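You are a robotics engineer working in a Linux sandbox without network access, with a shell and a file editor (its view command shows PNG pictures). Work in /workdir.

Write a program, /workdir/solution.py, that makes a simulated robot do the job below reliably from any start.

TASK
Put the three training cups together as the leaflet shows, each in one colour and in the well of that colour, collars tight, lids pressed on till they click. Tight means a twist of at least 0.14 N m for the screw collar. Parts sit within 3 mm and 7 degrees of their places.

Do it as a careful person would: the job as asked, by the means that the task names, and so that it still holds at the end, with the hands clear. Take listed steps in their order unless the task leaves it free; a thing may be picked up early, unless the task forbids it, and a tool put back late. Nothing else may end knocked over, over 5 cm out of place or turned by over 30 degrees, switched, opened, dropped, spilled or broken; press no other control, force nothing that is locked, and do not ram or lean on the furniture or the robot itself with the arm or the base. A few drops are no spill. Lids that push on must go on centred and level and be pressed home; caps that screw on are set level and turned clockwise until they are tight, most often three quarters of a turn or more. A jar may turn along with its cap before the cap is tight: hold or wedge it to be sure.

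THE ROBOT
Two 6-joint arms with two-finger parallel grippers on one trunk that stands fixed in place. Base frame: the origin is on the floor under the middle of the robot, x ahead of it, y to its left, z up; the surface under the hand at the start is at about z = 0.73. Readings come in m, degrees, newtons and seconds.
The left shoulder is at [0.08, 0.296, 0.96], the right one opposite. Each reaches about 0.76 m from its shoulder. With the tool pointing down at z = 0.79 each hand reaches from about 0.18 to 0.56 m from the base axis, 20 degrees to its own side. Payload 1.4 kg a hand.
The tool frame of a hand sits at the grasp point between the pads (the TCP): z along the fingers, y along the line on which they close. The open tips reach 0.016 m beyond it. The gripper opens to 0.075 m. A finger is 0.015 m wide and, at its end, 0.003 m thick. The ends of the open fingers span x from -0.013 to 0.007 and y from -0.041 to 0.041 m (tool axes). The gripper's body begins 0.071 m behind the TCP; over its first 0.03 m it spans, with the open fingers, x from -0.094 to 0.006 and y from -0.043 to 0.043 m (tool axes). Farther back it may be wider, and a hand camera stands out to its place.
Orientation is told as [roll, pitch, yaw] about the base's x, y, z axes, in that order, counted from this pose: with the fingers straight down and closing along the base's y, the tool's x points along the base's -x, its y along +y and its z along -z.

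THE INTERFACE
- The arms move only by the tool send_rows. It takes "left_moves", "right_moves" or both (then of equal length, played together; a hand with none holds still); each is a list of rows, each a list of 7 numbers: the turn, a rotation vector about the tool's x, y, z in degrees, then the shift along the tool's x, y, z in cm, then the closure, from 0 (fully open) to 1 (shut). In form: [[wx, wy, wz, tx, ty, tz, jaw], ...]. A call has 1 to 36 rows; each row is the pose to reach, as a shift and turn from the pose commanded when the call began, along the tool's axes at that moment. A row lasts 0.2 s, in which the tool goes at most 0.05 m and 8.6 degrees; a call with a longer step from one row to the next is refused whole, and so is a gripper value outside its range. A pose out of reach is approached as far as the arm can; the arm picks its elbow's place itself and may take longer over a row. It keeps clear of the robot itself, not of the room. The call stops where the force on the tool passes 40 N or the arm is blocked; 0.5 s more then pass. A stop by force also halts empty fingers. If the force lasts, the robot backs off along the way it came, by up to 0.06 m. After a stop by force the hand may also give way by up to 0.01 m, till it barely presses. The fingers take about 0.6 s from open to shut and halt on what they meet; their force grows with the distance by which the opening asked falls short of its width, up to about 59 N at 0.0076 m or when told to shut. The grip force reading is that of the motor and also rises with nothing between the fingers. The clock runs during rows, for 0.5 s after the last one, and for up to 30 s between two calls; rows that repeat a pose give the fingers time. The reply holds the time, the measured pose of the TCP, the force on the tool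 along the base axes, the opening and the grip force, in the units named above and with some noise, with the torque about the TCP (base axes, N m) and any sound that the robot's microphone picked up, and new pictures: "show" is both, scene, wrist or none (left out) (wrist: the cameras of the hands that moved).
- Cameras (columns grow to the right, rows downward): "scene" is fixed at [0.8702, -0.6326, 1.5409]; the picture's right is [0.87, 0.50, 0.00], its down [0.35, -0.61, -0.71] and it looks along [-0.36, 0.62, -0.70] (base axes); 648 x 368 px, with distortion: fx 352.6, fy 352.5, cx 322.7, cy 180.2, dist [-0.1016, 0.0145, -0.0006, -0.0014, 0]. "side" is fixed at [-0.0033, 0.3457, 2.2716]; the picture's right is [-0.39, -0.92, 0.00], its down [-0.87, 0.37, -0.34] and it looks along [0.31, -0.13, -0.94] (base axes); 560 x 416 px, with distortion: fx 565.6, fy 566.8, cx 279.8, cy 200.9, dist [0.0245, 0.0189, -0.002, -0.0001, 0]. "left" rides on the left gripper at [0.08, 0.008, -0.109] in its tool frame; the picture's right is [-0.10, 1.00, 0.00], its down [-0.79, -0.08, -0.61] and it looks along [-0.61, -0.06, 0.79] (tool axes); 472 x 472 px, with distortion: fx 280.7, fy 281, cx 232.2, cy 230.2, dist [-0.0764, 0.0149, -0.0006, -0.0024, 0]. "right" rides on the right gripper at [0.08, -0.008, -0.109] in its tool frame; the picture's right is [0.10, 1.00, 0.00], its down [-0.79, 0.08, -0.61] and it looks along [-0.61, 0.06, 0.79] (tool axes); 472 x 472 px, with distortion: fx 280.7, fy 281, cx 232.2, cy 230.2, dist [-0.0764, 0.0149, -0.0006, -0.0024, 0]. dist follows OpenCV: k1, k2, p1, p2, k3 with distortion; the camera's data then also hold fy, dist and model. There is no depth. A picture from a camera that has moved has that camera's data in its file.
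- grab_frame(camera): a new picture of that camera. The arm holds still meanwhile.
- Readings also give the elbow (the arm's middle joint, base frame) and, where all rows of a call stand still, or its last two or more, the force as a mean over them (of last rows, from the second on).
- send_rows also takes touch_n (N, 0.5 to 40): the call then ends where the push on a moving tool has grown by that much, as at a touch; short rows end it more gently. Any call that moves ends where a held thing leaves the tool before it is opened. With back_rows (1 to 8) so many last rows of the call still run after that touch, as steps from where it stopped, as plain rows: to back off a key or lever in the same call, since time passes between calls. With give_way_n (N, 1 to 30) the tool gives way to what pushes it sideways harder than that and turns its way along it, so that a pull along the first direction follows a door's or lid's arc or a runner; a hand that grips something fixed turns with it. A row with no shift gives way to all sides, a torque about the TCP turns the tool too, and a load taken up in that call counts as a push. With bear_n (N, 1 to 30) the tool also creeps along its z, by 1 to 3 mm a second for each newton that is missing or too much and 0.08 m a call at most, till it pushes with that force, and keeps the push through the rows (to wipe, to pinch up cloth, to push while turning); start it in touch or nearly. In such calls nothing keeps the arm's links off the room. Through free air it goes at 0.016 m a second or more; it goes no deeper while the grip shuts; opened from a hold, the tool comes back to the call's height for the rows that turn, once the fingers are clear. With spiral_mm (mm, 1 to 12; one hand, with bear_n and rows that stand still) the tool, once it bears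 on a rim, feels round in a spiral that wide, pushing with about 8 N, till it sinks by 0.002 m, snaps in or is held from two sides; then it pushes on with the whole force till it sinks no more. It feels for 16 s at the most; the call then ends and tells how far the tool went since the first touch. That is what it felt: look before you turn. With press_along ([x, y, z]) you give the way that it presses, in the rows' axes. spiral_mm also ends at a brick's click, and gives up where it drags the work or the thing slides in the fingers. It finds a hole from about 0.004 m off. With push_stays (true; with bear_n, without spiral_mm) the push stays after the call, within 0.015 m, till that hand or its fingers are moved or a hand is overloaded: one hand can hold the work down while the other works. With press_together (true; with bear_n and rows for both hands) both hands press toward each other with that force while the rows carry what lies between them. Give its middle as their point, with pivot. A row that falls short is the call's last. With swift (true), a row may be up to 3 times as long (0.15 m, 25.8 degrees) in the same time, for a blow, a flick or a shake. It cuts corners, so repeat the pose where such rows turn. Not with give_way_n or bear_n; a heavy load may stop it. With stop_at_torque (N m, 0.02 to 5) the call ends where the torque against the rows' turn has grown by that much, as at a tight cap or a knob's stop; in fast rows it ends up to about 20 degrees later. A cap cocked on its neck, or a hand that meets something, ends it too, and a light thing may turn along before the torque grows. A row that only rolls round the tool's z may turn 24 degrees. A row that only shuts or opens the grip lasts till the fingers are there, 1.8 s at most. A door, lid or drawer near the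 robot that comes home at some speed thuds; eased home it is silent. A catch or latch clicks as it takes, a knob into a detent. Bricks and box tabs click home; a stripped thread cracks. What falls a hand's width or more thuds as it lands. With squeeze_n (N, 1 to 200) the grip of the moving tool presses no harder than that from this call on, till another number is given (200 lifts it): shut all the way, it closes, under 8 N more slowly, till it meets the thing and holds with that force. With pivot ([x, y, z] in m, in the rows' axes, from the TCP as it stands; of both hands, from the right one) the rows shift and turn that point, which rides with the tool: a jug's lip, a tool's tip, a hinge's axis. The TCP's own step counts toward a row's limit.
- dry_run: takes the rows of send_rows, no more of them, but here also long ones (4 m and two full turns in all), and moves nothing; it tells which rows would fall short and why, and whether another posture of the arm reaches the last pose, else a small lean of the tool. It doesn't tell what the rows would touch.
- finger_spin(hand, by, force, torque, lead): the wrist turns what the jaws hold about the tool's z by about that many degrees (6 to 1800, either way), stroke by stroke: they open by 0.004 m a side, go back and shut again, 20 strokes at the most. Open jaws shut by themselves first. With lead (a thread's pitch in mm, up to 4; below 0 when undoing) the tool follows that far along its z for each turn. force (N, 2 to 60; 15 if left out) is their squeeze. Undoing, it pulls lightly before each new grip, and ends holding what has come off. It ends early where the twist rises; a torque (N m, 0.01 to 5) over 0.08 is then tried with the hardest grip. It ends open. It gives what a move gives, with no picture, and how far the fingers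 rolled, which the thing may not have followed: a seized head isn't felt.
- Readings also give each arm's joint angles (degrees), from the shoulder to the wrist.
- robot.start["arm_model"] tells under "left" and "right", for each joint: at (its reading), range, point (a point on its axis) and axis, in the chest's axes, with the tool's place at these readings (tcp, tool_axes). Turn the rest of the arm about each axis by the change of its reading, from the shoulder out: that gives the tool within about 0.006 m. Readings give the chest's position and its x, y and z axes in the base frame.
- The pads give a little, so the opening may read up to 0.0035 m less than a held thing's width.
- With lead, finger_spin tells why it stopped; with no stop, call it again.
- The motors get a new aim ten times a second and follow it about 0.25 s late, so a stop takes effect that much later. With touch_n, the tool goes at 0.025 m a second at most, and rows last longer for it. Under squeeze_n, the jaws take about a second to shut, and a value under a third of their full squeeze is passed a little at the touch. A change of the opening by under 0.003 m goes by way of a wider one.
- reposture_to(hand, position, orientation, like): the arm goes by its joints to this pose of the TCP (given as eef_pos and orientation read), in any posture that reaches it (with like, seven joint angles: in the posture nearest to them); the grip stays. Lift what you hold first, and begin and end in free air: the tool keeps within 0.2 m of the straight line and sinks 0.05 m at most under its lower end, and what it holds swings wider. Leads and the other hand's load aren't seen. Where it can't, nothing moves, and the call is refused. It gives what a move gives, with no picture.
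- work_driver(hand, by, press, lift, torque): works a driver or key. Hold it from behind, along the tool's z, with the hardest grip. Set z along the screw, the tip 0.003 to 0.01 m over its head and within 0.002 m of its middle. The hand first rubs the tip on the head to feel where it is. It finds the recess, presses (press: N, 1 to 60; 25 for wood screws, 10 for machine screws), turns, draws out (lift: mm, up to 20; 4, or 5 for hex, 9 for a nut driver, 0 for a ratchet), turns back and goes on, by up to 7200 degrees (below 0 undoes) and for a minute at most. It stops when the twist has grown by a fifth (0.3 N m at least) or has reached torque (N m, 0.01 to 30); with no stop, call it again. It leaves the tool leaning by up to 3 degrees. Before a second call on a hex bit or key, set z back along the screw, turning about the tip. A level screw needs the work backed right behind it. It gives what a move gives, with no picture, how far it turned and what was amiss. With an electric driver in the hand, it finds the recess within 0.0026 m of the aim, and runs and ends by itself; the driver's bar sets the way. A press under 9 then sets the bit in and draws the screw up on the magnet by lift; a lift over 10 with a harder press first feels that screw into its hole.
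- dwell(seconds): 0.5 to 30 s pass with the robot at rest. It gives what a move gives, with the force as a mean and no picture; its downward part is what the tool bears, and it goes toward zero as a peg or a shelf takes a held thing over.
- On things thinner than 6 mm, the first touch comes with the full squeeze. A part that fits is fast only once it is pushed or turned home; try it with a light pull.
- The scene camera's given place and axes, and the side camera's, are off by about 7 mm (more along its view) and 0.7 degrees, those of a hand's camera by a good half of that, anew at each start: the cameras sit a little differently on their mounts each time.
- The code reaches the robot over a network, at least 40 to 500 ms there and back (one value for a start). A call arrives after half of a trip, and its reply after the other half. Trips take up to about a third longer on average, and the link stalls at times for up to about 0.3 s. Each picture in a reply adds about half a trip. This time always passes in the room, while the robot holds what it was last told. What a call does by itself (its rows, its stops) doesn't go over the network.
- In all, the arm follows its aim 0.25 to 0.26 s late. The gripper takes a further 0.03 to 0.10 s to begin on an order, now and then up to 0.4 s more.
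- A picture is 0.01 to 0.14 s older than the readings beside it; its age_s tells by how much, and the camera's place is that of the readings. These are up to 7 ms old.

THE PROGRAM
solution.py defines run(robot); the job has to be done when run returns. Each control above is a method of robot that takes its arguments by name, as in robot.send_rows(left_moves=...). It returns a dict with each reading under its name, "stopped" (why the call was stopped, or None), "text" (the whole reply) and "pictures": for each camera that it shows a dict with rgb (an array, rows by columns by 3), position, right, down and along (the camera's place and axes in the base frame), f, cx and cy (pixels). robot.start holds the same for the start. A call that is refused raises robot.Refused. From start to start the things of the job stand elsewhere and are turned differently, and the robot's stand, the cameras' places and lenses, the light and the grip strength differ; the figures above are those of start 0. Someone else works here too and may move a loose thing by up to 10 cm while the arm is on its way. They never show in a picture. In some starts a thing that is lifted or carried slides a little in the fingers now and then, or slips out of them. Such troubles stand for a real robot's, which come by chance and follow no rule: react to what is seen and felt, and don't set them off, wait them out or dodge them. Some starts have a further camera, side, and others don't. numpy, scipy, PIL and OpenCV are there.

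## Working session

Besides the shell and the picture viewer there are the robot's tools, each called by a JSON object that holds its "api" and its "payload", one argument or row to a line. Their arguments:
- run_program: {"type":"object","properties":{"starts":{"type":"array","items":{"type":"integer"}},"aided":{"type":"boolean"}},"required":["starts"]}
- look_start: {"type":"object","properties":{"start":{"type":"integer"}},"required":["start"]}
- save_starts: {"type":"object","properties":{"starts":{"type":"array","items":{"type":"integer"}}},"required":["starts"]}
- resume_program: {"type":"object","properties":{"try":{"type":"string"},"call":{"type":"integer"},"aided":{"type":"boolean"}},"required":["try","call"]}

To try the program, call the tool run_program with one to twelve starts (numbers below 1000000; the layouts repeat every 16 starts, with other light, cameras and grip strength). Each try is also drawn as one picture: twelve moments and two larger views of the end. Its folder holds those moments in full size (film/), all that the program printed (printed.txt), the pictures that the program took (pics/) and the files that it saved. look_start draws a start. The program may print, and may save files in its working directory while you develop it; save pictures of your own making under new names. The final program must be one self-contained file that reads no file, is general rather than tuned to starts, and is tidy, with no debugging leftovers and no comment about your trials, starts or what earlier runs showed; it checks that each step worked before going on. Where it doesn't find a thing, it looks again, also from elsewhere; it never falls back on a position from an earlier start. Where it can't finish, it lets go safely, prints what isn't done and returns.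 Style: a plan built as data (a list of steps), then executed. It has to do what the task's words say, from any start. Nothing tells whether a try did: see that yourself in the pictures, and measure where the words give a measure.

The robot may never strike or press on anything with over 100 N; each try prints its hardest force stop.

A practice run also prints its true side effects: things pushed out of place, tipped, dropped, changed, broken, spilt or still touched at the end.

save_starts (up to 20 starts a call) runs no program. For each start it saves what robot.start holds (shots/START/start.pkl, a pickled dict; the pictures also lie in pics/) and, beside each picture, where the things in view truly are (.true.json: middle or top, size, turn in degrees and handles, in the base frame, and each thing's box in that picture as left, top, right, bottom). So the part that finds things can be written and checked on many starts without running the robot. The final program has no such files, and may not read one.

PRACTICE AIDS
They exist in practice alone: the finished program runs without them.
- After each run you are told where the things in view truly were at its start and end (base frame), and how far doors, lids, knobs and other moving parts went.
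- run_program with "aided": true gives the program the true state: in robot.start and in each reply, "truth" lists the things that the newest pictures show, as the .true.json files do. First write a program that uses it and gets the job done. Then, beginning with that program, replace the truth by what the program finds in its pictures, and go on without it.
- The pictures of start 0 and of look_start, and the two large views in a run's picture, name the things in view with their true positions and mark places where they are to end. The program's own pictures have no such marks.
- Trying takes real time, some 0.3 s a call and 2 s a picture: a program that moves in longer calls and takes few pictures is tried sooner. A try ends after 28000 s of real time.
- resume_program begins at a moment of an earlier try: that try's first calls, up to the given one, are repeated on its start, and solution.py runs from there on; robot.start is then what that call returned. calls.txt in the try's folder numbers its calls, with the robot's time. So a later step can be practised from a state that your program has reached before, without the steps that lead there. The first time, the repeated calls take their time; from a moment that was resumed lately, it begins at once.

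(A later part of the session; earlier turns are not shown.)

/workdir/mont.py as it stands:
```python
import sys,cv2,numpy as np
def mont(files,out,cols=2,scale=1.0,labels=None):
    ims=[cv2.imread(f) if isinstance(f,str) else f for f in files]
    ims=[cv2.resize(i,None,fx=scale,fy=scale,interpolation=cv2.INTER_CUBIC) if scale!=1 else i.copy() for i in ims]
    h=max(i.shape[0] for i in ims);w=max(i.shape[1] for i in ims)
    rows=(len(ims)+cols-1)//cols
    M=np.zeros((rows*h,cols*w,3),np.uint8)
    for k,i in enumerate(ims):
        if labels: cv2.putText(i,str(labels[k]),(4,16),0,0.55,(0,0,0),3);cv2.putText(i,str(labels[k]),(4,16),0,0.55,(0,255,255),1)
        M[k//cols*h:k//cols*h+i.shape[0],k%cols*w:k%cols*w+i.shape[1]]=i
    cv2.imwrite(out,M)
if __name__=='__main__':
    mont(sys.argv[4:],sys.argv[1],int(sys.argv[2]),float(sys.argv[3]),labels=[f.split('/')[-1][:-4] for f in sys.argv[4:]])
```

View /workdir/runs/038_start95/film.png

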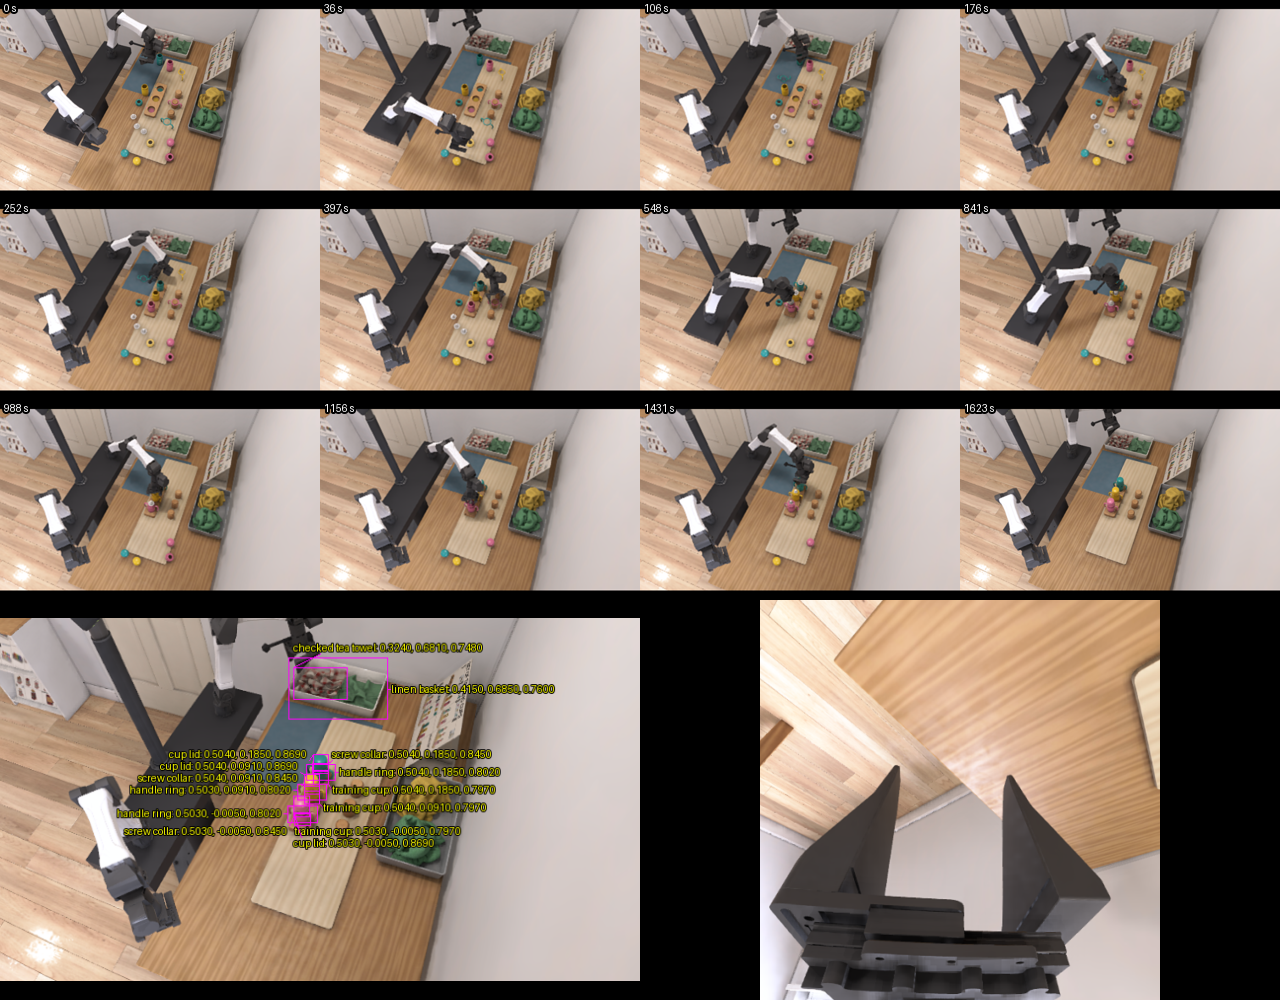

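View /workdir/runs/038_start97/film.png

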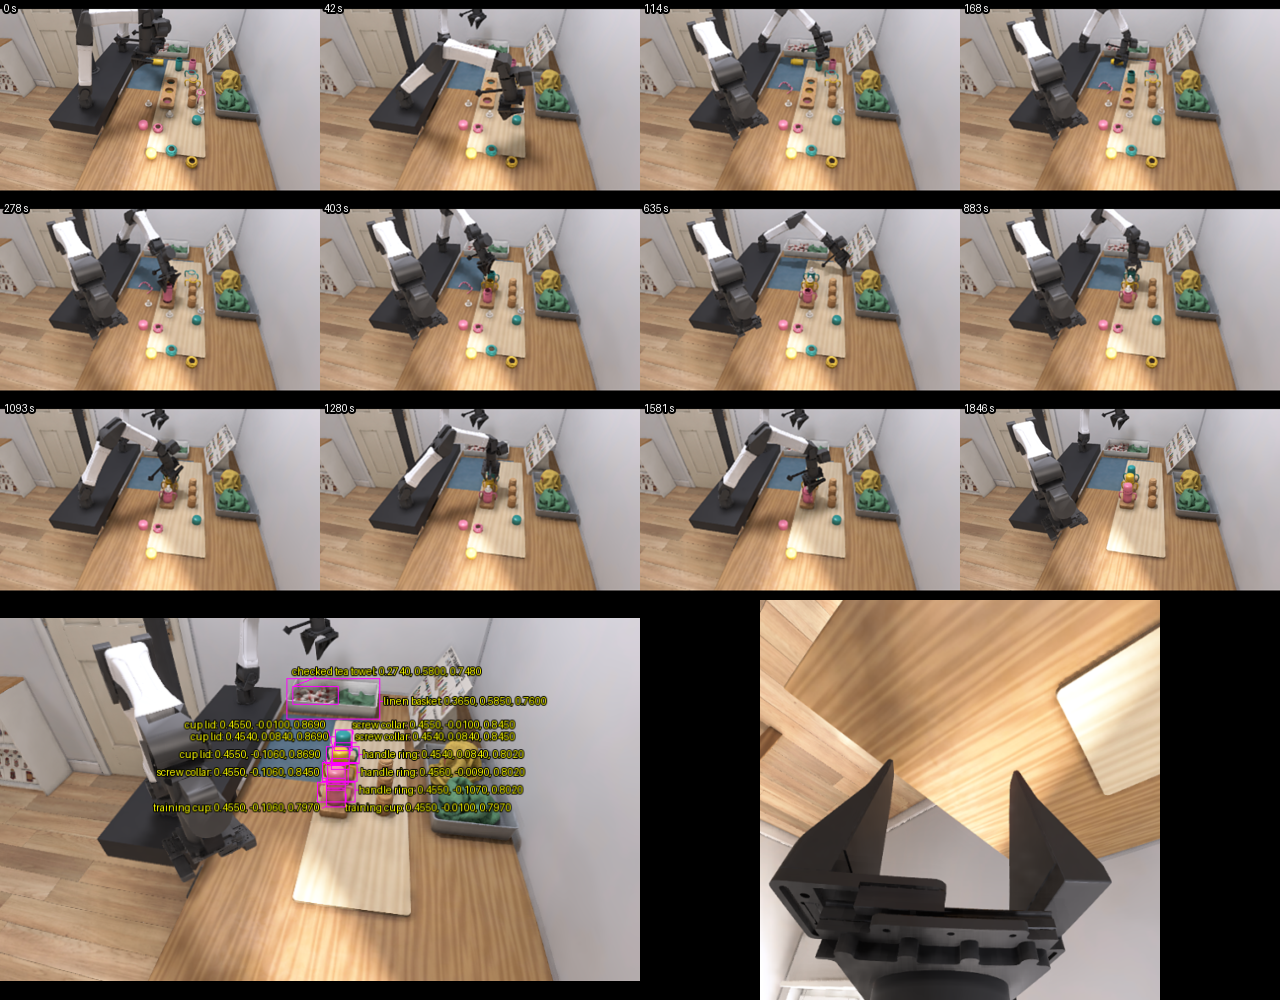

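View /workdir/runs/038_start89/film.png

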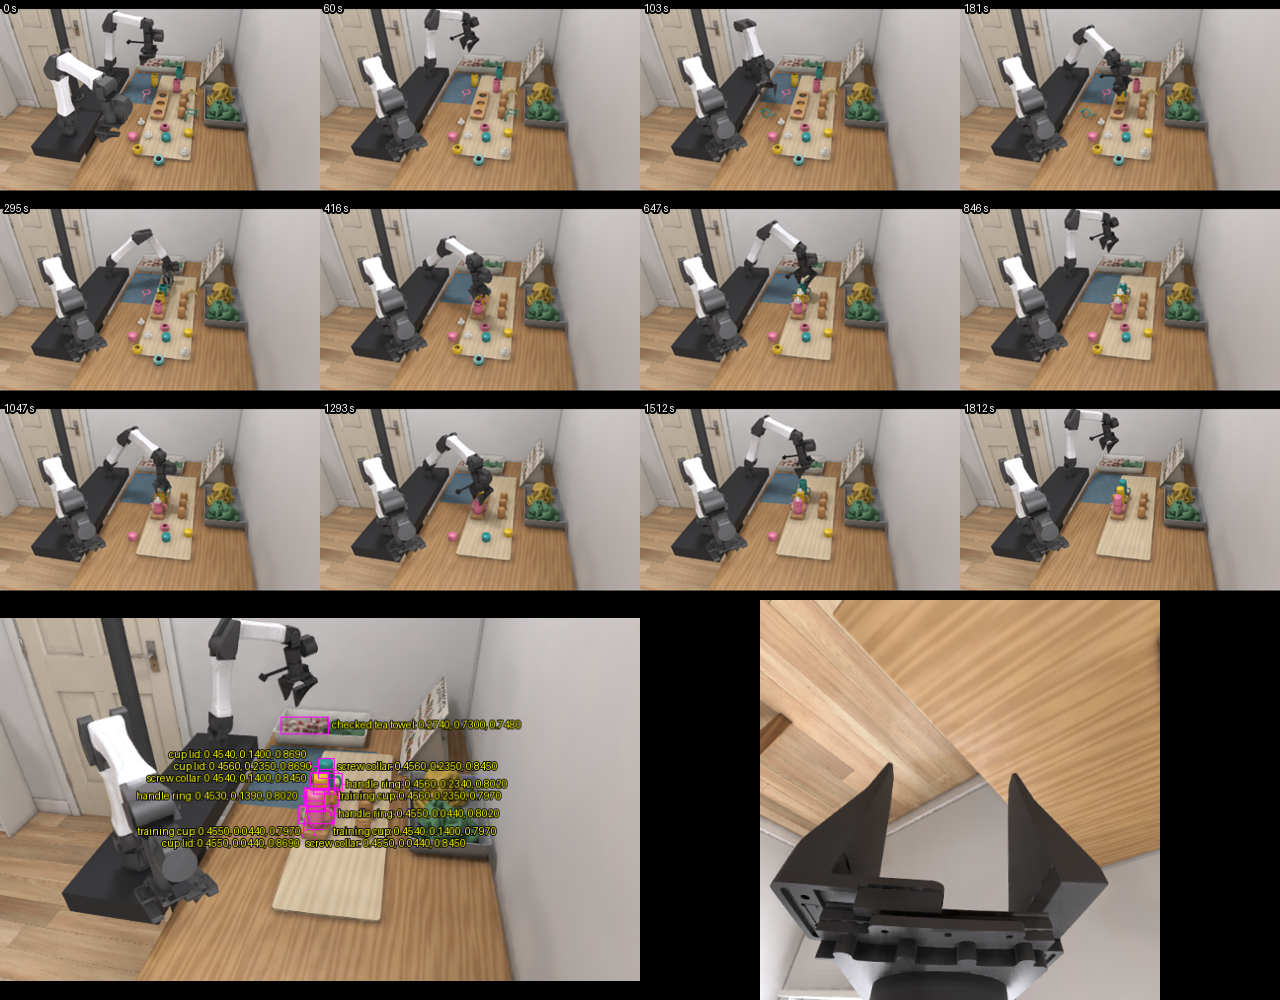

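{"api": "run_program", "payload": {
  "starts": [100,101,102,103,104,105,106,107,108,109,110,111]
}}

```text
start 100: the program ran to its end; ended at 1696 s after 666 calls; force stops 0; side effects: none; picture: runs/039_start100/film.png
truly, at the start (base frame, m): training cup middle [0.598, 0.347, 0.79], turned -174.0 degrees; handle ring middle [0.6, -0.05, 0.771], turned -90.0 degrees; drinking spout middle [0.588, -0.404, 0.755], turned -9.0 degrees; training cup middle [0.509, 0.408, 0.79], turned -79.0 degrees; handle ring middle [0.59, 0.193, 0.77], turned -70.0 degrees; drinking spout middle [0.591, -0.289, 0.76], turned 77.0 degrees; training cup middle [0.34, 0.232, 0.779], turned 58.0 degrees; handle ring middle [0.677, 0.068, 0.748], turned -108.0 degrees; drinking spout middle [0.66, -0.364, 0.76], turned 160.0 degrees; screw collar middle [0.503, -0.425, 0.742], turned 33.0 degrees; cup lid middle [0.365, -0.213, 0.747], turned 38.0 degrees; screw collar middle [0.53, -0.184, 0.753], turned -88.0 degrees; cup lid middle [0.474, -0.339, 0.758], turned -55.0 degrees; screw collar middle [0.348, -0.034, 0.742], turned 150.0 degrees; cup lid middle [0.653, -0.141, 0.758], turned 41.0 degrees; cup holder middle [0.455, 0.04, 0.754], turned -90.0 degrees
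truly, at the end (base frame, m): training cup middle [0.456, 0.134, 0.797], turned 149.0 degrees; handle ring middle [0.455, 0.134, 0.802], turned -91.0 degrees; drinking spout middle [0.456, -0.056, 0.859], turned 60.0 degrees; training cup middle [0.455, 0.041, 0.797], turned -105.0 degrees; handle ring middle [0.455, 0.041, 0.802], turned 91.0 degrees; drinking spout middle [0.456, 0.135, 0.859], turned 123.0 degrees; training cup middle [0.456, -0.056, 0.797], turned 45.0 degrees; handle ring middle [0.456, -0.056, 0.802], turned -92.0 degrees; drinking spout middle [0.455, 0.041, 0.859], turned -139.0 degrees; screw collar middle [0.456, 0.134, 0.845], turned 100.0 degrees; cup lid middle [0.456, 0.134, 0.869], turned 58.0 degrees; screw collar middle [0.455, 0.041, 0.845], turned -101.0 degrees; cup lid middle [0.455, 0.041, 0.869], turned 0.0 degrees; screw collar middle [0.456, -0.056, 0.845], turned 112.0 degrees; cup lid middle [0.456, -0.056, 0.869], turned 50.0 degrees; checked tea towel middle [0.274, 0.63, 0.748]
put the ring on the yellow cup: the left hand did not get the grip it meant to

start 101: the program ran to its end; ended at 1601 s after 625 calls; force stops 0; side effects: none; picture: runs/039_start101/film.png
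truly, at the start (base frame, m): training cup middle [0.329, 0.191, 0.756], turned 91.0 degrees; handle ring middle [0.484, -0.343, 0.77], turned 121.0 degrees; drinking spout middle [0.352, -0.027, 0.749], turned -104.0 degrees; training cup middle [0.594, 0.114, 0.79], turned 150.0 degrees; handle ring middle [0.6, 0.03, 0.771], turned -90.0 degrees; drinking spout middle [0.343, -0.429, 0.749], turned -4.0 degrees; training cup middle [0.519, 0.265, 0.79], turned -90.0 degrees; handle ring middle [0.6, -0.06, 0.771], turned -90.0 degrees; drinking spout middle [0.616, -0.341, 0.76], turned -52.0 degrees; screw collar middle [0.352, -0.325, 0.742], turned -99.0 degrees; cup lid middle [0.416, -0.506, 0.754], turned 6.0 degrees; screw collar middle [0.335, -0.156, 0.742], turned -170.0 degrees; cup lid middle [0.684, -0.264, 0.756], turned -123.0 degrees; screw collar middle [0.52, -0.524, 0.742], turned 66.0 degrees; cup lid middle [0.608, -0.521, 0.747], turned 177.0 degrees; cup holder middle [0.455, -0.06, 0.754], turned -90.0 degrees
truly, at the end (base frame, m): training cup middle [0.454, 0.035, 0.797], turned -134.0 degrees; handle ring middle [0.454, 0.035, 0.802], turned 90.0 degrees; drinking spout middle [0.454, 0.035, 0.859], turned -88.0 degrees; training cup middle [0.455, -0.062, 0.797], turned 124.0 degrees; handle ring middle [0.455, -0.062, 0.802], turned -91.0 degrees; drinking spout middle [0.454, -0.157, 0.859], turned 43.0 degrees; training cup middle [0.454, -0.157, 0.797], turned -128.0 degrees; handle ring middle [0.455, -0.157, 0.802], turned -89.0 degrees; drinking spout middle [0.455, -0.061, 0.859], turned -12.0 degrees; screw collar middle [0.454, 0.035, 0.845], turned -106.0 degrees; cup lid middle [0.454, 0.035, 0.869], turned 117.0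 degrees; screw collar middle [0.455, -0.062, 0.845], turned 166.0 degrees; cup lid middle [0.455, -0.062, 0.869], turned -99.0 degrees; screw collar middle [0.454, -0.157, 0.845], turned 111.0 degrees; cup lid middle [0.454, -0.157, 0.869], turned -109.0 degrees; checked tea towel middle [0.274, 0.53, 0.748]

start 102: the program ran to its end; ended at 1573 s after 663 calls; force stops 0; side effects: none; picture: runs/039_start102/film.png
truly, at the start (base frame, m): training cup middle [0.347, 0.139, 0.779], turned -91.0 degrees; handle ring middle [0.363, -0.242, 0.759], turned 6.0 degrees; drinking spout middle [0.362, -0.028, 0.749], turned 1.0 degrees; training cup middle [0.549, 0.29, 0.79], turned -3.0 degrees; handle ring middle [0.653, 0.091, 0.764], turned -39.0 degrees; drinking spout middle [0.695, -0.151, 0.751], turned -147.0 degrees; training cup middle [0.526, 0.196, 0.79], turned -127.0 degrees; handle ring middle [0.6, -0.06, 0.771], turned -90.0 degrees; drinking spout middle [0.594, -0.509, 0.754], turned -76.0 degrees; screw collar middle [0.356, -0.431, 0.742], turned 110.0 degrees; cup lid middle [0.661, -0.261, 0.758], turned 115.0 degrees; screw collar middle [0.687, -0.393, 0.75], turned 134.0 degrees; cup lid middle [0.605, -0.344, 0.758], turned -88.0 degrees; screw collar middle [0.546, -0.248, 0.753], turned -177.0 degrees; cup lid middle [0.509, -0.515, 0.747], turned 150.0 degrees; checked tea towel middle [0.274, 0.53, 0.748]
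truly, at the end (base frame, m): training cup middle [0.456, 0.035, 0.797], turned -91.0 degrees; handle ring middle [0.457, 0.035, 0.802], turned 91.0 degrees; drinking spout middle [0.456, 0.034, 0.859], turned 5.0 degrees; training cup middle [0.455, -0.061, 0.797], turned -38.0 degrees; handle ring middle [0.455, -0.06, 0.802], turned -91.0 degrees; drinking spout middle [0.455, -0.061, 0.859], turned -143.0 degrees; training cup middle [0.455, -0.155, 0.797], turned -163.0 degrees; handle ring middle [0.455, -0.155, 0.802], turned -91.0 degrees; drinking spout middle [0.455, -0.155, 0.859], turned -28.0 degrees; screw collar middle [0.456, 0.035, 0.845], turned 134.0 degrees; cup lid middle [0.456, 0.035, 0.869], turned 156.0 degrees; screw collar middle [0.455, -0.061, 0.845], turned 122.0 degrees; cup lid middle [0.455, -0.061, 0.869], turned -52.0 degrees; screw collar middle [0.455, -0.155, 0.845], turned 134.0 degrees; cup lid middle [0.455, -0.155, 0.869], turned -119.0 degrees; checked tea towel middle [0.274, 0.53, 0.748]

start 103: the program ran to its end; ended at 1758 s after 699 calls; force stops 0; side effects: none; picture: runs/039_start103/film.png
truly, at the start (base frame, m): training cup middle [0.604, 0.308, 0.79], turned -16.0 degrees; handle ring middle [0.639, -0.108, 0.764], turned -90.0 degrees; drinking spout middle [0.346, -0.299, 0.749], turned -167.0 degrees; training cup middle [0.545, 0.226, 0.79], turned 86.0 degrees; handle ring middle [0.436, 0.287, 0.752], turned 64.0 degrees; drinking spout middle [0.358, -0.224, 0.749], turned -168.0 degrees; training cup middle [0.495, 0.465, 0.79], turned 74.0 degrees; handle ring middle [0.649, 0.071, 0.77], turned -168.0 degrees; drinking spout middle [0.527, -0.153, 0.76], turned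 -154.0 degrees; screw collar middle [0.355, -0.075, 0.742], turned -104.0 degrees; cup lid middle [0.607, -0.235, 0.758], turned -11.0 degrees; screw collar middle [0.502, -0.232, 0.753], turned -74.0 degrees; cup lid middle [0.696, -0.191, 0.753], turned 96.0 degrees; screw collar middle [0.456, -0.425, 0.742], turned 141.0 degrees; cup lid middle [0.696, -0.293, 0.753], turned 161.0 degrees; cup holder middle [0.455, 0.04, 0.754], turned -90.0 degrees
truly, at the end (base frame, m): training cup middle [0.456, 0.135, 0.797], turned -37.0 degrees; handle ring middle [0.456, 0.135, 0.802], turned -90.0 degrees; drinking spout middle [0.454, -0.056, 0.859], turned -149.0 degrees; training cup middle [0.456, 0.041, 0.797], turned 53.0 degrees; handle ring middle [0.456, 0.04, 0.802], turned -92.0 degrees; training cup middle [0.455, -0.056, 0.797], turned -12.0 degrees; handle ring middle [0.455, -0.057, 0.802], turned -89.0 degrees; drinking spout middle [0.456, 0.135, 0.859], turned -130.0 degrees; screw collar middle [0.456, 0.135, 0.845], turned -150.0 degrees; cup lid middle [0.456, 0.135, 0.869], turned 9.0 degrees; screw collar middle [0.456, 0.041, 0.845], turned -95.0 degrees; cup lid middle [0.456, 0.041, 0.869], turned 131.0 degrees; screw collar middle [0.455, -0.056, 0.845], turned 174.0 degrees; cup lid middle [0.455, -0.056, 0.869], turned -164.0 degrees; checked tea towel middle [0.274, 0.63, 0.748]; linen basket middle [0.365, 0.635, 0.76], turned -90.0 degrees

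start 104: the program ran to its end; ended at 1784 s after 709 calls; force stops 0; side effects: none; picture: runs/039_start104/film.png
truly, at the start (base frame, m): training cup middle [0.328, 0.413, 0.756], turned -99.0 degrees; handle ring middle [0.6, -0.05, 0.771], turned -90.0 degrees; drinking spout middle [0.361, 0.04, 0.749], turned -98.0 degrees; training cup middle [0.509, 0.24, 0.79], turned -102.0 degrees; handle ring middle [0.656, 0.23, 0.77], turned 3.0 degrees; drinking spout middle [0.573, -0.33, 0.76], turned 49.0 degrees; training cup middle [0.556, 0.365, 0.79], turned -136.0 degrees; handle ring middle [0.6, 0.04, 0.771], turned -90.0 degrees; drinking spout middle [0.377, -0.325, 0.754], turned -100.0 degrees; screw collar middle [0.427, -0.412, 0.748], turned 106.0 degrees; cup lid middle [0.588, -0.409, 0.754], turned 84.0 degrees; screw collar middle [0.699, -0.271, 0.748], turned 93.0 degrees; cup lid middle [0.489, -0.155, 0.758], turned 169.0 degrees; screw collar middle [0.669, -0.155, 0.753], turned 126.0 degrees; cup lid middle [0.576, -0.192, 0.758], turned -65.0 degrees; cup holder middle [0.455, 0.04, 0.754], turned -90.0 degrees
truly, at the end (base frame, m): training cup middle [0.455, 0.135, 0.797], turned 171.0 degrees; handle ring middle [0.454, 0.134, 0.802], turned -92.0 degrees; drinking spout middle [0.455, 0.134, 0.859], turned -88.0 degrees; training cup middle [0.454, 0.041, 0.797], turned -127.0 degrees; handle ring middle [0.454, 0.041, 0.802], turned 89.0 degrees; drinking spout middle [0.455, -0.054, 0.859], turned -95.0 degrees; training cup middle [0.455, -0.054, 0.797], turned -10.0 degrees; handle ring middle [0.455, -0.055, 0.802], turned 89.0 degrees; drinking spout middle [0.455, 0.041, 0.859], turned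 -55.0 degrees; screw collar middle [0.455, 0.135, 0.845], turned 178.0 degrees; cup lid middle [0.455, 0.135, 0.869], turned -174.0 degrees; screw collar middle [0.454, 0.041, 0.845], turned 65.0 degrees; cup lid middle [0.454, 0.041, 0.869], turned 177.0 degrees; screw collar middle [0.455, -0.054, 0.845], turned -101.0 degrees; cup lid middle [0.455, -0.054, 0.869], turned -53.0 degrees; checked tea towel middle [0.274, 0.63, 0.748]

start 105: the program ran to its end; ended at 1567 s after 645 calls; force stops 0; side effects: none; picture: runs/039_start105/film.png
truly, at the start (base frame, m): training cup middle [0.539, 0.527, 0.79], turned -161.0 degrees; handle ring middle [0.658, 0.042, 0.764], turned 139.0 degrees; drinking spout middle [0.434, -0.151, 0.76], turned -69.0 degrees; training cup middle [0.366, 0.412, 0.779], turned 32.0 degrees; handle ring middle [0.645, 0.298, 0.752], turned 152.0 degrees; drinking spout middle [0.365, -0.034, 0.749], turned 71.0 degrees; training cup middle [0.537, 0.34, 0.79], turned -70.0 degrees; handle ring middle [0.341, 0.23, 0.759], turned 171.0 degrees; drinking spout middle [0.644, -0.246, 0.76], turned -149.0 degrees; screw collar middle [0.521, -0.316, 0.748], turned 145.0 degrees; cup lid middle [0.535, -0.159, 0.758], turned 99.0 degrees; screw collar middle [0.4, -0.266, 0.753], turned -116.0 degrees; cup lid middle [0.653, -0.106, 0.758], turned 114.0 degrees; screw collar middle [0.515, -0.075, 0.753], turned 180.0 degrees; cup lid middle [0.348, -0.169, 0.747], turned -170.0 degrees; cup holder middle [0.455, 0.14, 0.754], turned -90.0 degrees
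truly, at the end (base frame, m): training cup middle [0.455, 0.235, 0.797], turned 149.0 degrees; handle ring middle [0.455, 0.234, 0.802], turned 89.0 degrees; drinking spout middle [0.455, 0.14, 0.859], turned -39.0 degrees; training cup middle [0.454, 0.14, 0.797], turned 3.0 degrees; handle ring middle [0.455, 0.14, 0.802], turned -91.0 degrees; drinking spout middle [0.455, 0.234, 0.859], turned 103.0 degrees; training cup middle [0.455, 0.046, 0.797], turned -98.0 degrees; handle ring middle [0.456, 0.045, 0.802], turned 91.0 degrees; drinking spout middle [0.455, 0.046, 0.859], turned -114.0 degrees; screw collar middle [0.455, 0.235, 0.845], turned -145.0 degrees; cup lid middle [0.455, 0.235, 0.869], turned 127.0 degrees; screw collar middle [0.454, 0.14, 0.845], turned -144.0 degrees; cup lid middle [0.454, 0.14, 0.869], turned 139.0 degrees; screw collar middle [0.455, 0.046, 0.845], turned 144.0 degrees; cup lid middle [0.455, 0.046, 0.869], turned -132.0 degrees; checked tea towel middle [0.274, 0.73, 0.748]

start 106: the program ran to its end; ended at 1759 s after 744 calls; force stops 0; side effects: none; picture: runs/039_start106/film.png
truly, at the start (base frame, m): training cup middle [0.681, 0.273, 0.79], turned 173.0 degrees; handle ring middle [0.656, -0.02, 0.756], turned 80.0 degrees; drinking spout middle [0.409, -0.004, 0.749], turned -19.0 degrees; training cup middle [0.387, 0.182, 0.779], turned -55.0 degrees; handle ring middle [0.61, 0.453, 0.77], turned 123.0 degrees; drinking spout middle [0.605, -0.103, 0.76], turned -162.0 degrees; training cup middle [0.403, 0.322, 0.779], turned 67.0 degrees; handle ring middle [0.592, 0.155, 0.756], turned -161.0 degrees; drinking spout middle [0.4, -0.098, 0.749], turned -77.0 degrees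; screw collar middle [0.561, -0.216, 0.753], turned 126.0 degrees; cup lid middle [0.528, -0.316, 0.747], turned 68.0 degrees; screw collar middle [0.61, -0.31, 0.749], turned -148.0 degrees; cup lid middle [0.41, -0.211, 0.747], turned -58.0 degrees; screw collar middle [0.507, -0.067, 0.753], turned 143.0 degrees; cup lid middle [0.668, -0.224, 0.758], turned -81.0 degrees; cup holder middle [0.505, 0.14, 0.754], turned -90.0 degrees
truly, at the end (base frame, m): training cup middle [0.506, 0.236, 0.797], turned 157.0 degrees; handle ring middle [0.506, 0.236, 0.802], turned -91.0 degrees; drinking spout middle [0.506, 0.236, 0.859], turned 12.0 degrees; training cup middle [0.506, 0.14, 0.797], turned -59.0 degrees; handle ring middle [0.507, 0.14, 0.802], turned 90.0 degrees; drinking spout middle [0.507, 0.14, 0.859], turned -141.0 degrees; training cup middle [0.504, 0.045, 0.797], turned -131.0 degrees; handle ring middle [0.504, 0.044, 0.802], turned -90.0 degrees; drinking spout middle [0.504, 0.045, 0.859], turned 138.0 degrees; screw collar middle [0.506, 0.236, 0.845], turned -173.0 degrees; cup lid middle [0.506, 0.236, 0.869], turned 90.0 degrees; screw collar middle [0.506, 0.14, 0.845], turned -78.0 degrees; cup lid middle [0.506, 0.14, 0.869], turned -30.0 degrees; screw collar middle [0.504, 0.045, 0.845], turned -39.0 degrees; cup lid middle [0.504, 0.045, 0.869], turned -51.0 degrees; checked tea towel middle [0.324, 0.731, 0.748]

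start 107: the program ran to its end; ended at 1312 s after 532 calls; force stops 0; side effects: none; picture: runs/039_start107/film.png
truly, at the start (base frame, m): training cup middle [0.57, 0.272, 0.79], turned 5.0 degrees; handle ring middle [0.6, 0.0, 0.771], turned -90.0 degrees; drinking spout middle [0.519, -0.36, 0.751], turned 170.0 degrees; training cup middle [0.531, 0.47, 0.79], turned -127.0 degrees; handle ring middle [0.6, 0.18, 0.771], turned -90.0 degrees; drinking spout middle [0.62, -0.367, 0.749], turned 62.0 degrees; training cup middle [0.487, 0.308, 0.79], turned -33.0 degrees; handle ring middle [0.6, 0.09, 0.771], turned -90.0 degrees; drinking spout middle [0.35, -0.3, 0.749], turned 63.0 degrees; screw collar middle [0.499, -0.273, 0.753], turned -79.0 degrees; cup lid middle [0.685, -0.241, 0.756], turned -92.0 degrees; screw collar middle [0.687, -0.128, 0.75], turned 72.0 degrees; cup lid middle [0.376, -0.19, 0.754], turned -127.0 degrees; screw collar middle [0.353, -0.094, 0.742], turned 128.0 degrees; cup lid middle [0.519, -0.185, 0.758], turned -29.0 degrees; cup holder middle [0.455, 0.09, 0.754], turned -90.0 degrees
truly, at the end (base frame, m): training cup middle [0.456, 0.185, 0.797], turned -8.0 degrees; handle ring middle [0.456, 0.185, 0.802], turned -90.0 degrees; drinking spout middle [0.456, 0.09, 0.859], turned -128.0 degrees; training cup middle [0.456, 0.09, 0.797], turned 176.0 degrees; handle ring middle [0.457, 0.089, 0.802], turned -90.0 degrees; drinking spout middle [0.455, -0.004, 0.859], turned -59.0 degrees; training cup middle [0.455, -0.004, 0.797], turned 122.0 degrees; handle ring middle [0.454, -0.004, 0.802], turned 92.0 degrees; drinking spout middle [0.456, 0.185, 0.859], turned 119.0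 degrees; screw collar middle [0.456, 0.185, 0.845], turned -66.0 degrees; cup lid middle [0.456, 0.185, 0.869], turned -44.0 degrees; screw collar middle [0.737, -0.176, 0.742], turned 67.0 degrees; cup lid middle [0.375, -0.19, 0.754], turned -127.0 degrees; screw collar middle [0.455, -0.004, 0.845], turned -83.0 degrees; cup lid middle [0.455, -0.004, 0.869], turned 4.0 degrees; checked tea towel middle [0.274, 0.68, 0.748]
set the collar on the yellow cup: there is no way to take the yellow collar from where it lies
set the collar on the yellow cup: there is no way to take the yellow collar from where it lies
set the collar on the yellow cup: there is no way to take the yellow collar from where it lies
set the collar on the yellow cup: there is no way to take the yellow collar from where it lies
set the collar on the yellow cup: there is no way to take the yellow collar from where it lies
set the collar on the yellow cup: there is no way to take the yellow collar from where it lies
set the collar on the yellow cup: there is no way to take the yellow collar from where it lies
set the collar on the yellow cup: there is no way to take the yellow collar from where it lies
set the collar on the yellow cup: there is no way to take the yellow collar from where it lies
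Not done: set the collar on the yellow cup
Not done: screw the yellow collar tight
Not done: set the lid on the yellow cup
Not done: press the yellow lid till it clicks
Not done: check the yellow cup

start 108: the program ran to its end; ended at 1571 s after 641 calls; force stops 0; side effects: none; picture: runs/039_start108/film.png
truly, at the start (base frame, m): training cup middle [0.58, 0.212, 0.79], turned 69.0 degrees; handle ring middle [0.645, -0.138, 0.77], turned -18.0 degrees; drinking spout middle [0.693, -0.01, 0.754], turned 151.0 degrees; training cup middle [0.337, 0.345, 0.779], turned -93.0 degrees; handle ring middle [0.6, 0.3, 0.77], turned -84.0 degrees; drinking spout middle [0.692, -0.335, 0.754], turned 132.0 degrees; training cup middle [0.509, 0.411, 0.79], turned 179.0 degrees; handle ring middle [0.676, 0.14, 0.764], turned -17.0 degrees; drinking spout middle [0.338, -0.161, 0.749], turned -60.0 degrees; screw collar middle [0.553, -0.425, 0.742], turned 109.0 degrees; cup lid middle [0.548, -0.261, 0.758], turned 86.0 degrees; screw collar middle [0.532, -0.174, 0.753], turned 167.0 degrees; cup lid middle [0.372, 0.051, 0.753], turned 93.0 degrees; screw collar middle [0.429, -0.204, 0.753], turned 24.0 degrees; cup lid middle [0.42, -0.426, 0.747], turned -16.0 degrees; cup holder middle [0.455, 0.04, 0.754], turned -90.0 degrees
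truly, at the end (base frame, m): training cup middle [0.455, 0.134, 0.797], turned 32.0 degrees; handle ring middle [0.456, 0.134, 0.802], turned -91.0 degrees; drinking spout middle [0.455, 0.133, 0.859], turned 121.0 degrees; training cup middle [0.455, 0.04, 0.797], turned -133.0 degrees; handle ring middle [0.455, 0.041, 0.802], turned -93.0 degrees; drinking spout middle [0.456, -0.054, 0.859], turned 154.0 degrees; training cup middle [0.456, -0.055, 0.797], turned 98.0 degrees; handle ring middle [0.456, -0.055, 0.802], turned 90.0 degrees; drinking spout middle [0.455, 0.04, 0.859], turned -34.0 degrees; screw collar middle [0.455, 0.134, 0.845], turned 158.0 degrees; cup lid middle [0.455, 0.134, 0.869], turned 128.0 degrees; screw collar middle [0.455, 0.04, 0.845], turned 147.0 degrees; cup lid middle [0.455, 0.04, 0.869], turned 87.0 degrees; screw collar middle [0.456, -0.055, 0.845], turned -21.0 degrees; cup lid middle [0.456, -0.055, 0.869], turned 75.0 degrees; checked tea towel middle [0.274, 0.63, 0.748]

start 109: the program ran to its end; ended at 1636 s after 669 calls; force stops 0; side effects: none; picture: runs/039_start109/film.png
truly, at the start (base frame, m): training cup middle [0.475, 0.284, 0.79], turned 135.0 degrees; handle ring middle [0.599, -0.143, 0.77], turned -14.0 degrees; drinking spout middle [0.56, -0.329, 0.76], turned -151.0 degrees; training cup middle [0.351, 0.389, 0.779], turned -2.0 degrees; handle ring middle [0.604, 0.288, 0.77], turned -100.0 degrees; drinking spout middle [0.445, -0.207, 0.76], turned 176.0 degrees; training cup middle [0.498, 0.436, 0.79], turned -29.0 degrees; handle ring middle [0.574, 0.068, 0.756], turned -71.0 degrees; drinking spout middle [0.34, -0.158, 0.749], turned -8.0 degrees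; screw collar middle [0.515, -0.253, 0.753], turned 180.0 degrees; cup lid middle [0.608, -0.411, 0.753], turned 32.0 degrees; screw collar middle [0.362, -0.335, 0.742], turned 82.0 degrees; cup lid middle [0.698, -0.132, 0.753], turned -107.0 degrees; screw collar middle [0.681, -0.308, 0.752], turned -82.0 degrees; cup lid middle [0.492, -0.347, 0.758], turned -174.0 degrees; cup holder middle [0.455, 0.04, 0.754], turned -90.0 degrees
truly, at the end (base frame, m): training cup middle [0.455, 0.134, 0.797], turned 120.0 degrees; handle ring middle [0.455, 0.135, 0.802], turned 92.0 degrees; drinking spout middle [0.455, -0.056, 0.859], turned -123.0 degrees; training cup middle [0.455, 0.04, 0.797], turned -51.0 degrees; handle ring middle [0.456, 0.04, 0.802], turned -91.0 degrees; drinking spout middle [0.455, 0.041, 0.859], turned -161.0 degrees; training cup middle [0.455, -0.055, 0.797], turned -107.0 degrees; handle ring middle [0.455, -0.055, 0.802], turned -90.0 degrees; drinking spout middle [0.455, 0.134, 0.859], turned 36.0 degrees; screw collar middle [0.455, 0.134, 0.845], turned 175.0 degrees; cup lid middle [0.455, 0.134, 0.869], turned 97.0 degrees; screw collar middle [0.455, 0.04, 0.845], turned 87.0 degrees; cup lid middle [0.455, 0.04, 0.869], turned -63.0 degrees; screw collar middle [0.455, -0.055, 0.845], turned -101.0 degrees; cup lid middle [0.455, -0.055, 0.869], turned -129.0 degrees; checked tea towel middle [0.274, 0.63, 0.748]

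start 110: the program ran to its end; ended at 2209 s after 942 calls; force stops 0; side effects: none; picture: runs/039_start110/film.png
truly, at the start (base frame, m): training cup middle [0.492, 0.347, 0.79], turned -69.0 degrees; handle ring middle [0.701, -0.019, 0.764], turned -39.0 degrees; drinking spout middle [0.509, -0.325, 0.76], turned -2.0 degrees; training cup middle [0.406, 0.264, 0.779], turned -27.0 degrees; handle ring middle [0.642, 0.391, 0.77], turned 98.0 degrees; drinking spout middle [0.452, -0.196, 0.76], turned -99.0 degrees; training cup middle [0.376, 0.425, 0.756], turned 93.0 degrees; handle ring middle [0.723, 0.222, 0.764], turned 18.0 degrees; drinking spout middle [0.724, -0.304, 0.76], turned 138.0 degrees; screw collar middle [0.732, -0.124, 0.751], turned -158.0 degrees; cup lid middle [0.434, -0.363, 0.747], turned 53.0 degrees; screw collar middle [0.415, -0.27, 0.742], turned 122.0 degrees; cup lid middle [0.403, 0.04, 0.747], turned 82.0 degrees; screw collar middle [0.633, -0.14, 0.753], turned -120.0 degrees; cup lid middle [0.614, -0.351, 0.755], turned -85.0 degrees; cup holder middle [0.505, 0.09, 0.754], turned -90.0 degrees
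truly, at the end (base frame, m): training cup middle [0.505, 0.184, 0.797], turned -84.0 degrees; handle ring middle [0.505, 0.183, 0.802], turned -91.0 degrees; drinking spout middle [0.505, 0.185, 0.859], turned 47.0 degrees; training cup middle [0.504, 0.089, 0.797], turned 138.0 degrees; handle ring middle [0.504, 0.089, 0.802], turned 90.0 degrees; drinking spout middle [0.504, -0.005, 0.859], turned -88.0 degrees; training cup middle [0.504, -0.006, 0.797], turned -45.0 degrees; handle ring middle [0.504, -0.006, 0.802], turned -94.0 degrees; drinking spout middle [0.504, 0.089, 0.859], turned 27.0 degrees; screw collar middle [0.505, 0.184, 0.845], turned -173.0 degrees; cup lid middle [0.505, 0.184, 0.869], turned 89.0 degrees; screw collar middle [0.504, 0.089, 0.845], turned -52.0 degrees; cup lid middle [0.504, 0.089, 0.869], turned 50.0 degrees; screw collar middle [0.504, -0.006, 0.845], turned -152.0 degrees; cup lid middle [0.504, -0.006, 0.869], turned 0.0 degrees; checked tea towel middle [0.324, 0.68, 0.748]
put a spout on the teal cup: the spout is nowhere to be seen

start 111: the program ran to its end; ended at 4316 s after 1693 calls; force stops 0; side effects: none; picture: runs/039_start111/film.png
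truly, at the start (base frame, m): training cup middle [0.407, 0.455, 0.779], turned 17.0 degrees; handle ring middle [0.645, -0.075, 0.77], turned 72.0 degrees; drinking spout middle [0.399, -0.089, 0.749], turned 96.0 degrees; training cup middle [0.404, 0.127, 0.779], turned 146.0 degrees; handle ring middle [0.618, 0.371, 0.77], turned -154.0 degrees; drinking spout middle [0.513, -0.174, 0.76], turned -6.0 degrees; training cup middle [0.509, 0.408, 0.79], turned -125.0 degrees; handle ring middle [0.65, 0.09, 0.771], turned -90.0 degrees; drinking spout middle [0.453, -0.154, 0.76], turned 4.0 degrees; screw collar middle [0.393, 0.031, 0.742], turned 125.0 degrees; cup lid middle [0.455, -0.359, 0.753], turned -26.0 degrees; screw collar middle [0.585, -0.239, 0.753], turned 150.0 degrees; cup lid middle [0.546, -0.379, 0.747], turned 118.0 degrees; screw collar middle [0.734, -0.287, 0.751], turned -142.0 degrees; cup lid middle [0.709, -0.193, 0.758], turned -35.0 degrees; cup holder middle [0.505, 0.09, 0.754], turned -90.0 degrees
truly, at the end (base frame, m): training cup middle [0.295, 0.05, 0.756], turned -135.0 degrees; handle ring middle [0.299, 0.046, 0.757], turned -133.0 degrees; drinking spout middle [0.339, 0.006, 0.756], turned 45.0 degrees; training cup middle [0.505, 0.089, 0.797], turned 128.0 degrees; handle ring middle [0.504, 0.088, 0.802], turned -90.0 degrees; training cup middle [0.504, -0.004, 0.797], turned -157.0 degrees; handle ring middle [0.503, -0.004, 0.802], turned -91.0 degrees; drinking spout middle [0.504, 0.089, 0.859], turned -7.0 degrees; screw collar middle [0.329, 0.015, 0.756], turned 45.0 degrees; cup lid middle [0.345, -0.001, 0.756], turned 45.0 degrees; screw collar middle [0.505, 0.089, 0.845], turned 116.0 degrees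; cup lid middle [0.505, 0.089, 0.869], turned 155.0 degrees; screw collar middle [0.504, -0.004, 0.845], turned -166.0 degrees; cup lid middle [0.504, -0.004, 0.869], turned -13.0 degrees; checked tea towel middle [0.324, 0.68, 0.748]; linen basket middle [0.415, 0.685, 0.76], turned -90.0 degrees
set the lid on the teal cup: the teal lid slipped out of the fingers
set the lid on the teal cup: the teal lid cannot be lined up with its seat
set the lid on the teal cup: the teal lid is nowhere to be seen
set the lid on the teal cup: the teal lid is nowhere to be seen
set the lid on the teal cup: the teal lid is nowhere to be seen
set the lid on the teal cup: the teal lid is nowhere to be seen
set the lid on the teal cup: the teal lid is nowhere to be seen
set the lid on the teal cup: the teal lid is nowhere to be seen
set the lid on the teal cup: the teal lid is nowhere to be seen
Not done: set the lid on the teal cup
Not done: press the teal lid till it clicks
Not done: check the teal cup
```

```bash
cd /workdir
cat pp.py; ls runs/039_start111/pics | wc -l; ls runs/039_start111/pics | sed -n '1,4p'; ls runs/039_start107/pics | tail -2; cat rl.py | head -40; cat dev/wrap.py
```

```text
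"""pp.py RUN from to [step] [cols] [scale]: wrist pictures of a plain run"""
import sys,glob,cv2
from mont import mont
run,a,b=sys.argv[1],int(sys.argv[2]),int(sys.argv[3]);st=int(sys.argv[4]) if len(sys.argv)>4 else 1
cols=int(sys.argv[5]) if len(sys.argv)>5 else 6;sc=float(sys.argv[6]) if len(sys.argv)>6 else .65
num=lambda f:int(f.split('/')[-1].split('_')[0])
fs=[f for f in sorted(glob.glob(f'runs/{run}/pics/*.png'),key=num) if a<=num(f)<=b][::st]
print(len(fs));mont([cv2.imread(f)[:360] for f in fs],'v/a.png',cols,sc,[f.split('/')[-1][:-4] for f in fs])
1170
000_left.json
000_left.png
000_right.json
000_right.png
590_left.json
590_left.png
import pickle,glob,numpy as np,sys
from cups import *
np.set_printoptions(precision=2,suppress=True,linewidth=200)
def rundir(run): return glob.glob(f'runs/{run}')[0] if glob.glob(f'runs/{run}') else glob.glob(f'runs/{run}*')[0]
def calls(run):
    f=open(rundir(run)+'/log.pk','rb');L=[]
    while True:
        try: L.append(pickle.load(f))
        except EOFError: return L
"""dev wrapper: traces cups.py, saves snapshots for resume"""
import sys,os,time,pickle,re,traceback,builtins,json
os.environ['OMP_NUM_THREADS']=os.environ['OPENBLAS_NUM_THREADS']='1'
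sys.path.insert(0,'/workdir')
import numpy as np,cv2
cv2.setNumThreads(1)
import cups as C
from cups import *
KIND={'training cup':'cup','handle ring':'ring','drinking spout':'spout','screw collar':'collar','cup lid':'lid','cup holder':'holder'}
MID={'cup':.049,'ring':-.0245,'spout':.019,'collar':.0125,'lid':.0175,'holder':.0135}
def mid(p): return p.pose[:3,3]+p.pose[:3,2]*MID[p.kind]
def f1(a,k=1000): return '['+' '.join('%.1f'%(v*k) for v in a)+']'
CAP=1150
class Cap(BaseException): pass
class Rob:
    def __init__(s,r,n=0): s.r=r;s.start=r.start;s.Refused=r.Refused;s.n=n;s.last=r.start;s.log=open('log.pk','wb')
    def send_rows(s,**k):
        if s.n>CAP: raise Cap()
        r=s.r.send_rows(**k);s.n+=1;s.last=r
        q={a:b for a,b in r.items() if a!='pictures'};q['pictures']={c:{a:b for a,b in p.items() if a!='rgb'} for c,p in r.get('pictures',{}).items()}
        pickle.dump((s.n,k,q),s.log);s.log.flush()
        ex=[l for l in r['text'].split('\n') if not re.match(r'(left_|right_|chest|time_s|taken|stops so far|truth|head pan|(left|right) joints allow)',l)]
        if ex: say('   !!',*ex)
        return r
    def reposture_to(s,**k):
        try: r=s.r.reposture_to(**k)
        except s.Refused as e: s.n+=1;say('   !! regain refused',e);raise
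        s.n+=1;s.last=dict(r,truth=s.last.get('truth',[]));say('    regain',r['stopped']);return r
F=None;R=None;T0=time.time()
def say(*a): builtins.print(R.n,'%.0fs'%R.last['time_s'],*a,file=F,flush=True)
def truth_of(p):
    c=[t for t in R.last.get('truth',[]) if KIND.get(t['name'])==p.kind]
    if not c or p.pose is None: return None
    t=min(c,key=lambda t:np.linalg.norm(mid(p)-t['centre']))
    return t if np.linalg.norm(mid(p)-t['centre'])<.03 else None
def show(p):
    if p.pose is None: return f'{p} LOST'
    t=truth_of(p)
    return f"{p} {f1(p.pose[:3,3])} t{tilt_of(p.pose)/DEG:.1f} h{heading_of(p.pose)/DEG:.0f} "+('q%.2f/%d'%(p.seen.quality,p.seen.count) if p.seen else 'UNSEEN')+(f" err{f1(mid(p)-t['centre'])} T{t['tilt']} Y{t['yaw']}" if t else '')
FOCUS=[];EXTRA=[]
def patch(cls,name,pre=None,post=None):
    f=getattr(cls,name)
    def g(*a,**k):
        if pre: pre(*a,**k)
        r=f(*a,**k)
        if post: post(r,*a,**k)
        return r
    setattr(cls,name,g)
def desc(side,M):
    q,d=joints(side,M);return f'{side[0]} {f1(M[:3,3])} q{np.round(q[3:]/DEG).astype(int)} d{d:.3f} lean{math.acos(-M[2,2])/DEG:.0f}'
def focus(job):
    out=[]
    for k in EXTRA or FOCUS:
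        p=k if isinstance(k,Part) else job.world.holder if k[0]=='holder' else job.chosen.get(k)
        if p: out.append(p)
    return out
def install(job):
    w=job.world;old={}
    def obs_pre(s,v):
        old.clear();old.update({p:p.pose is not None and p.middle for p in s.parts})
        if SAVE: pickle.dump(s,open('w/%04d_%s.pk'%(R.n,v.side),'wb'))
    def obs_post(r,s,v):
        ch=[('+' if old[p] is False else '-' if p.pose is None else '~')+str(p) for p in s.parts if (old[p] is False)!=(p.pose is None) or p.pose is not None and p is not s.held and np.linalg.norm(p.middle-old[p])>.012]
        say('  look',v.side[0],*ch,'|',' | '.join(show(p) for p in focus(job)),*(['grip',f1(offset(s.grip,s.hold.grip)[:3]),f1(offset(s.grip,s.hold.grip)[3:],1/DEG),'w%.1f'%(v.opening*1000)] if s.held else []))
    patch(World,'observe',obs_pre,obs_post)
    for nm in ('transfer','slanted'): patch(Planner,nm,None,lambda r,s,p,*a,nm=nm,**k:say(' NOPLAN',show(p)) if r is None else say(' plan',nm[0],show(p),desc(r.side,p.pose@r.grasp.pose),'b%.0f w%.0f c%.1f'%(math.acos(-r.grasp.pose[2,2])/DEG,r.grasp.width*1000,r.cost),'->',r.rest is not None and f1(r.rest[:3,3])))
    patch(Planner,'placing',None,lambda r,s,*a:say(' placing',None if r is None else desc(w.hold.side,r@inverse(w.grip))))
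    patch(Planner,'stroke',None,lambda r,s,*a:say(' stroke',r[0],f1(r[1:],1/DEG)))
    patch(Arm,'creep',None,lambda r,s,*p,**k:say('    creep',*k,f1(s.error(p[-1])[:3]),f1(s.error(p[-1])[3:],1/DEG),'F',s.reply[s.side+'_contact_force']))
    patch(Arm,'travel',None,lambda r,s,p:say('    travel',desc(s.side,p),f1(s.error(p)[:3])))
    patch(Arm,'close',None,lambda r,s,*a:say('    closed %.1f'%(s.width*1000)))
    patch(Job,'twist',None,lambda r,s,arm,h,a,b,f,**k:say('   twist %.2f %.2f F%d'%(a,b,f),k,bool(r)))
    patch(Job,'recover',lambda s:say('PRINT recover',repr(sys.exc_info()[1])[:0] if 0 else '',sys.exc_info()[1]) if EXTRA else 0)
    patch(Job,'let_go',lambda s,arm:say('    let go'))
    patch(Job,'advance',lambda s,p,c=None:(EXTRA.clear(),c is None and (EXTRA.append(p),say('PRINT moving away',p))));patch(Job,'put_aside',lambda s,*a:say('PRINT put aside',s.world.held))
SAVE=True
def main(robot,resume=None,stop=None,only=None,after=None,cap=1150):
    global F,R,FOCUS,CAP
    CAP=cap
    F=open('out.txt','w');R=Rob(robot);os.makedirs('w',exist_ok=True)
    C.print=lambda *a:(say('PRINT',*a),sys.exc_info()[0] not in (None,Trouble) and traceback.print_exc(file=F))
    job=Job(R);first=0
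    if resume:
        first,R.n,w,arms,ch=pickle.load(open(resume,'rb'));job.world=w;job.chosen=ch
        for s,d in arms.items(): job.arms[s].__dict__.update(d,world=w,reply=robot.start)
    install(job);att=Job.attempt;steps=[s for st in C.PLAN for s in st]
    def attempt(j,step):
        i=steps.index(step) if step in steps else 99
        if i<first or stop and i>=stop or only and i not in only: return True
        pickle.dump((i,R.n,j.world,{s:{k:v for k,v in a.__dict__.items() if k not in('robot','world','reply')} for s,a in j.arms.items()},j.chosen),open('w/step%02d_%d.pk'%(i,R.n),'wb'))
        a=step.arguments;c=step.colour;EXTRA.clear()
        FOCUS[:]=[] if c is None else [(a[0],c),(SEATS[a[0]].base,c)] if len(a)==2 else [('collar',c),('ring',c),('cup',c)] if 'screw' in step.text else [('lid',c),('collar',c)]+[('ring',c)]*('check' in step.text)
        say('=====',i,step.text,'real %.0f cpu %.0f'%(time.time()-T0,time.process_time()));r=att(j,step)
        if i==0:
            for p in j.world.parts: say('   ',show(p))
        return r
    Job.attempt=attempt;C.Job=type('J',(),{'__new__':lambda *a:job})
    try:
        C.run(R)
        if after: after(job)
    except (Exception,Cap): traceback.print_exc(file=F)
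    say('END real %.0f cpu %.0f'%(time.time()-T0,time.process_time()))
    for p in job.world.parts: say('   ',show(p))
```

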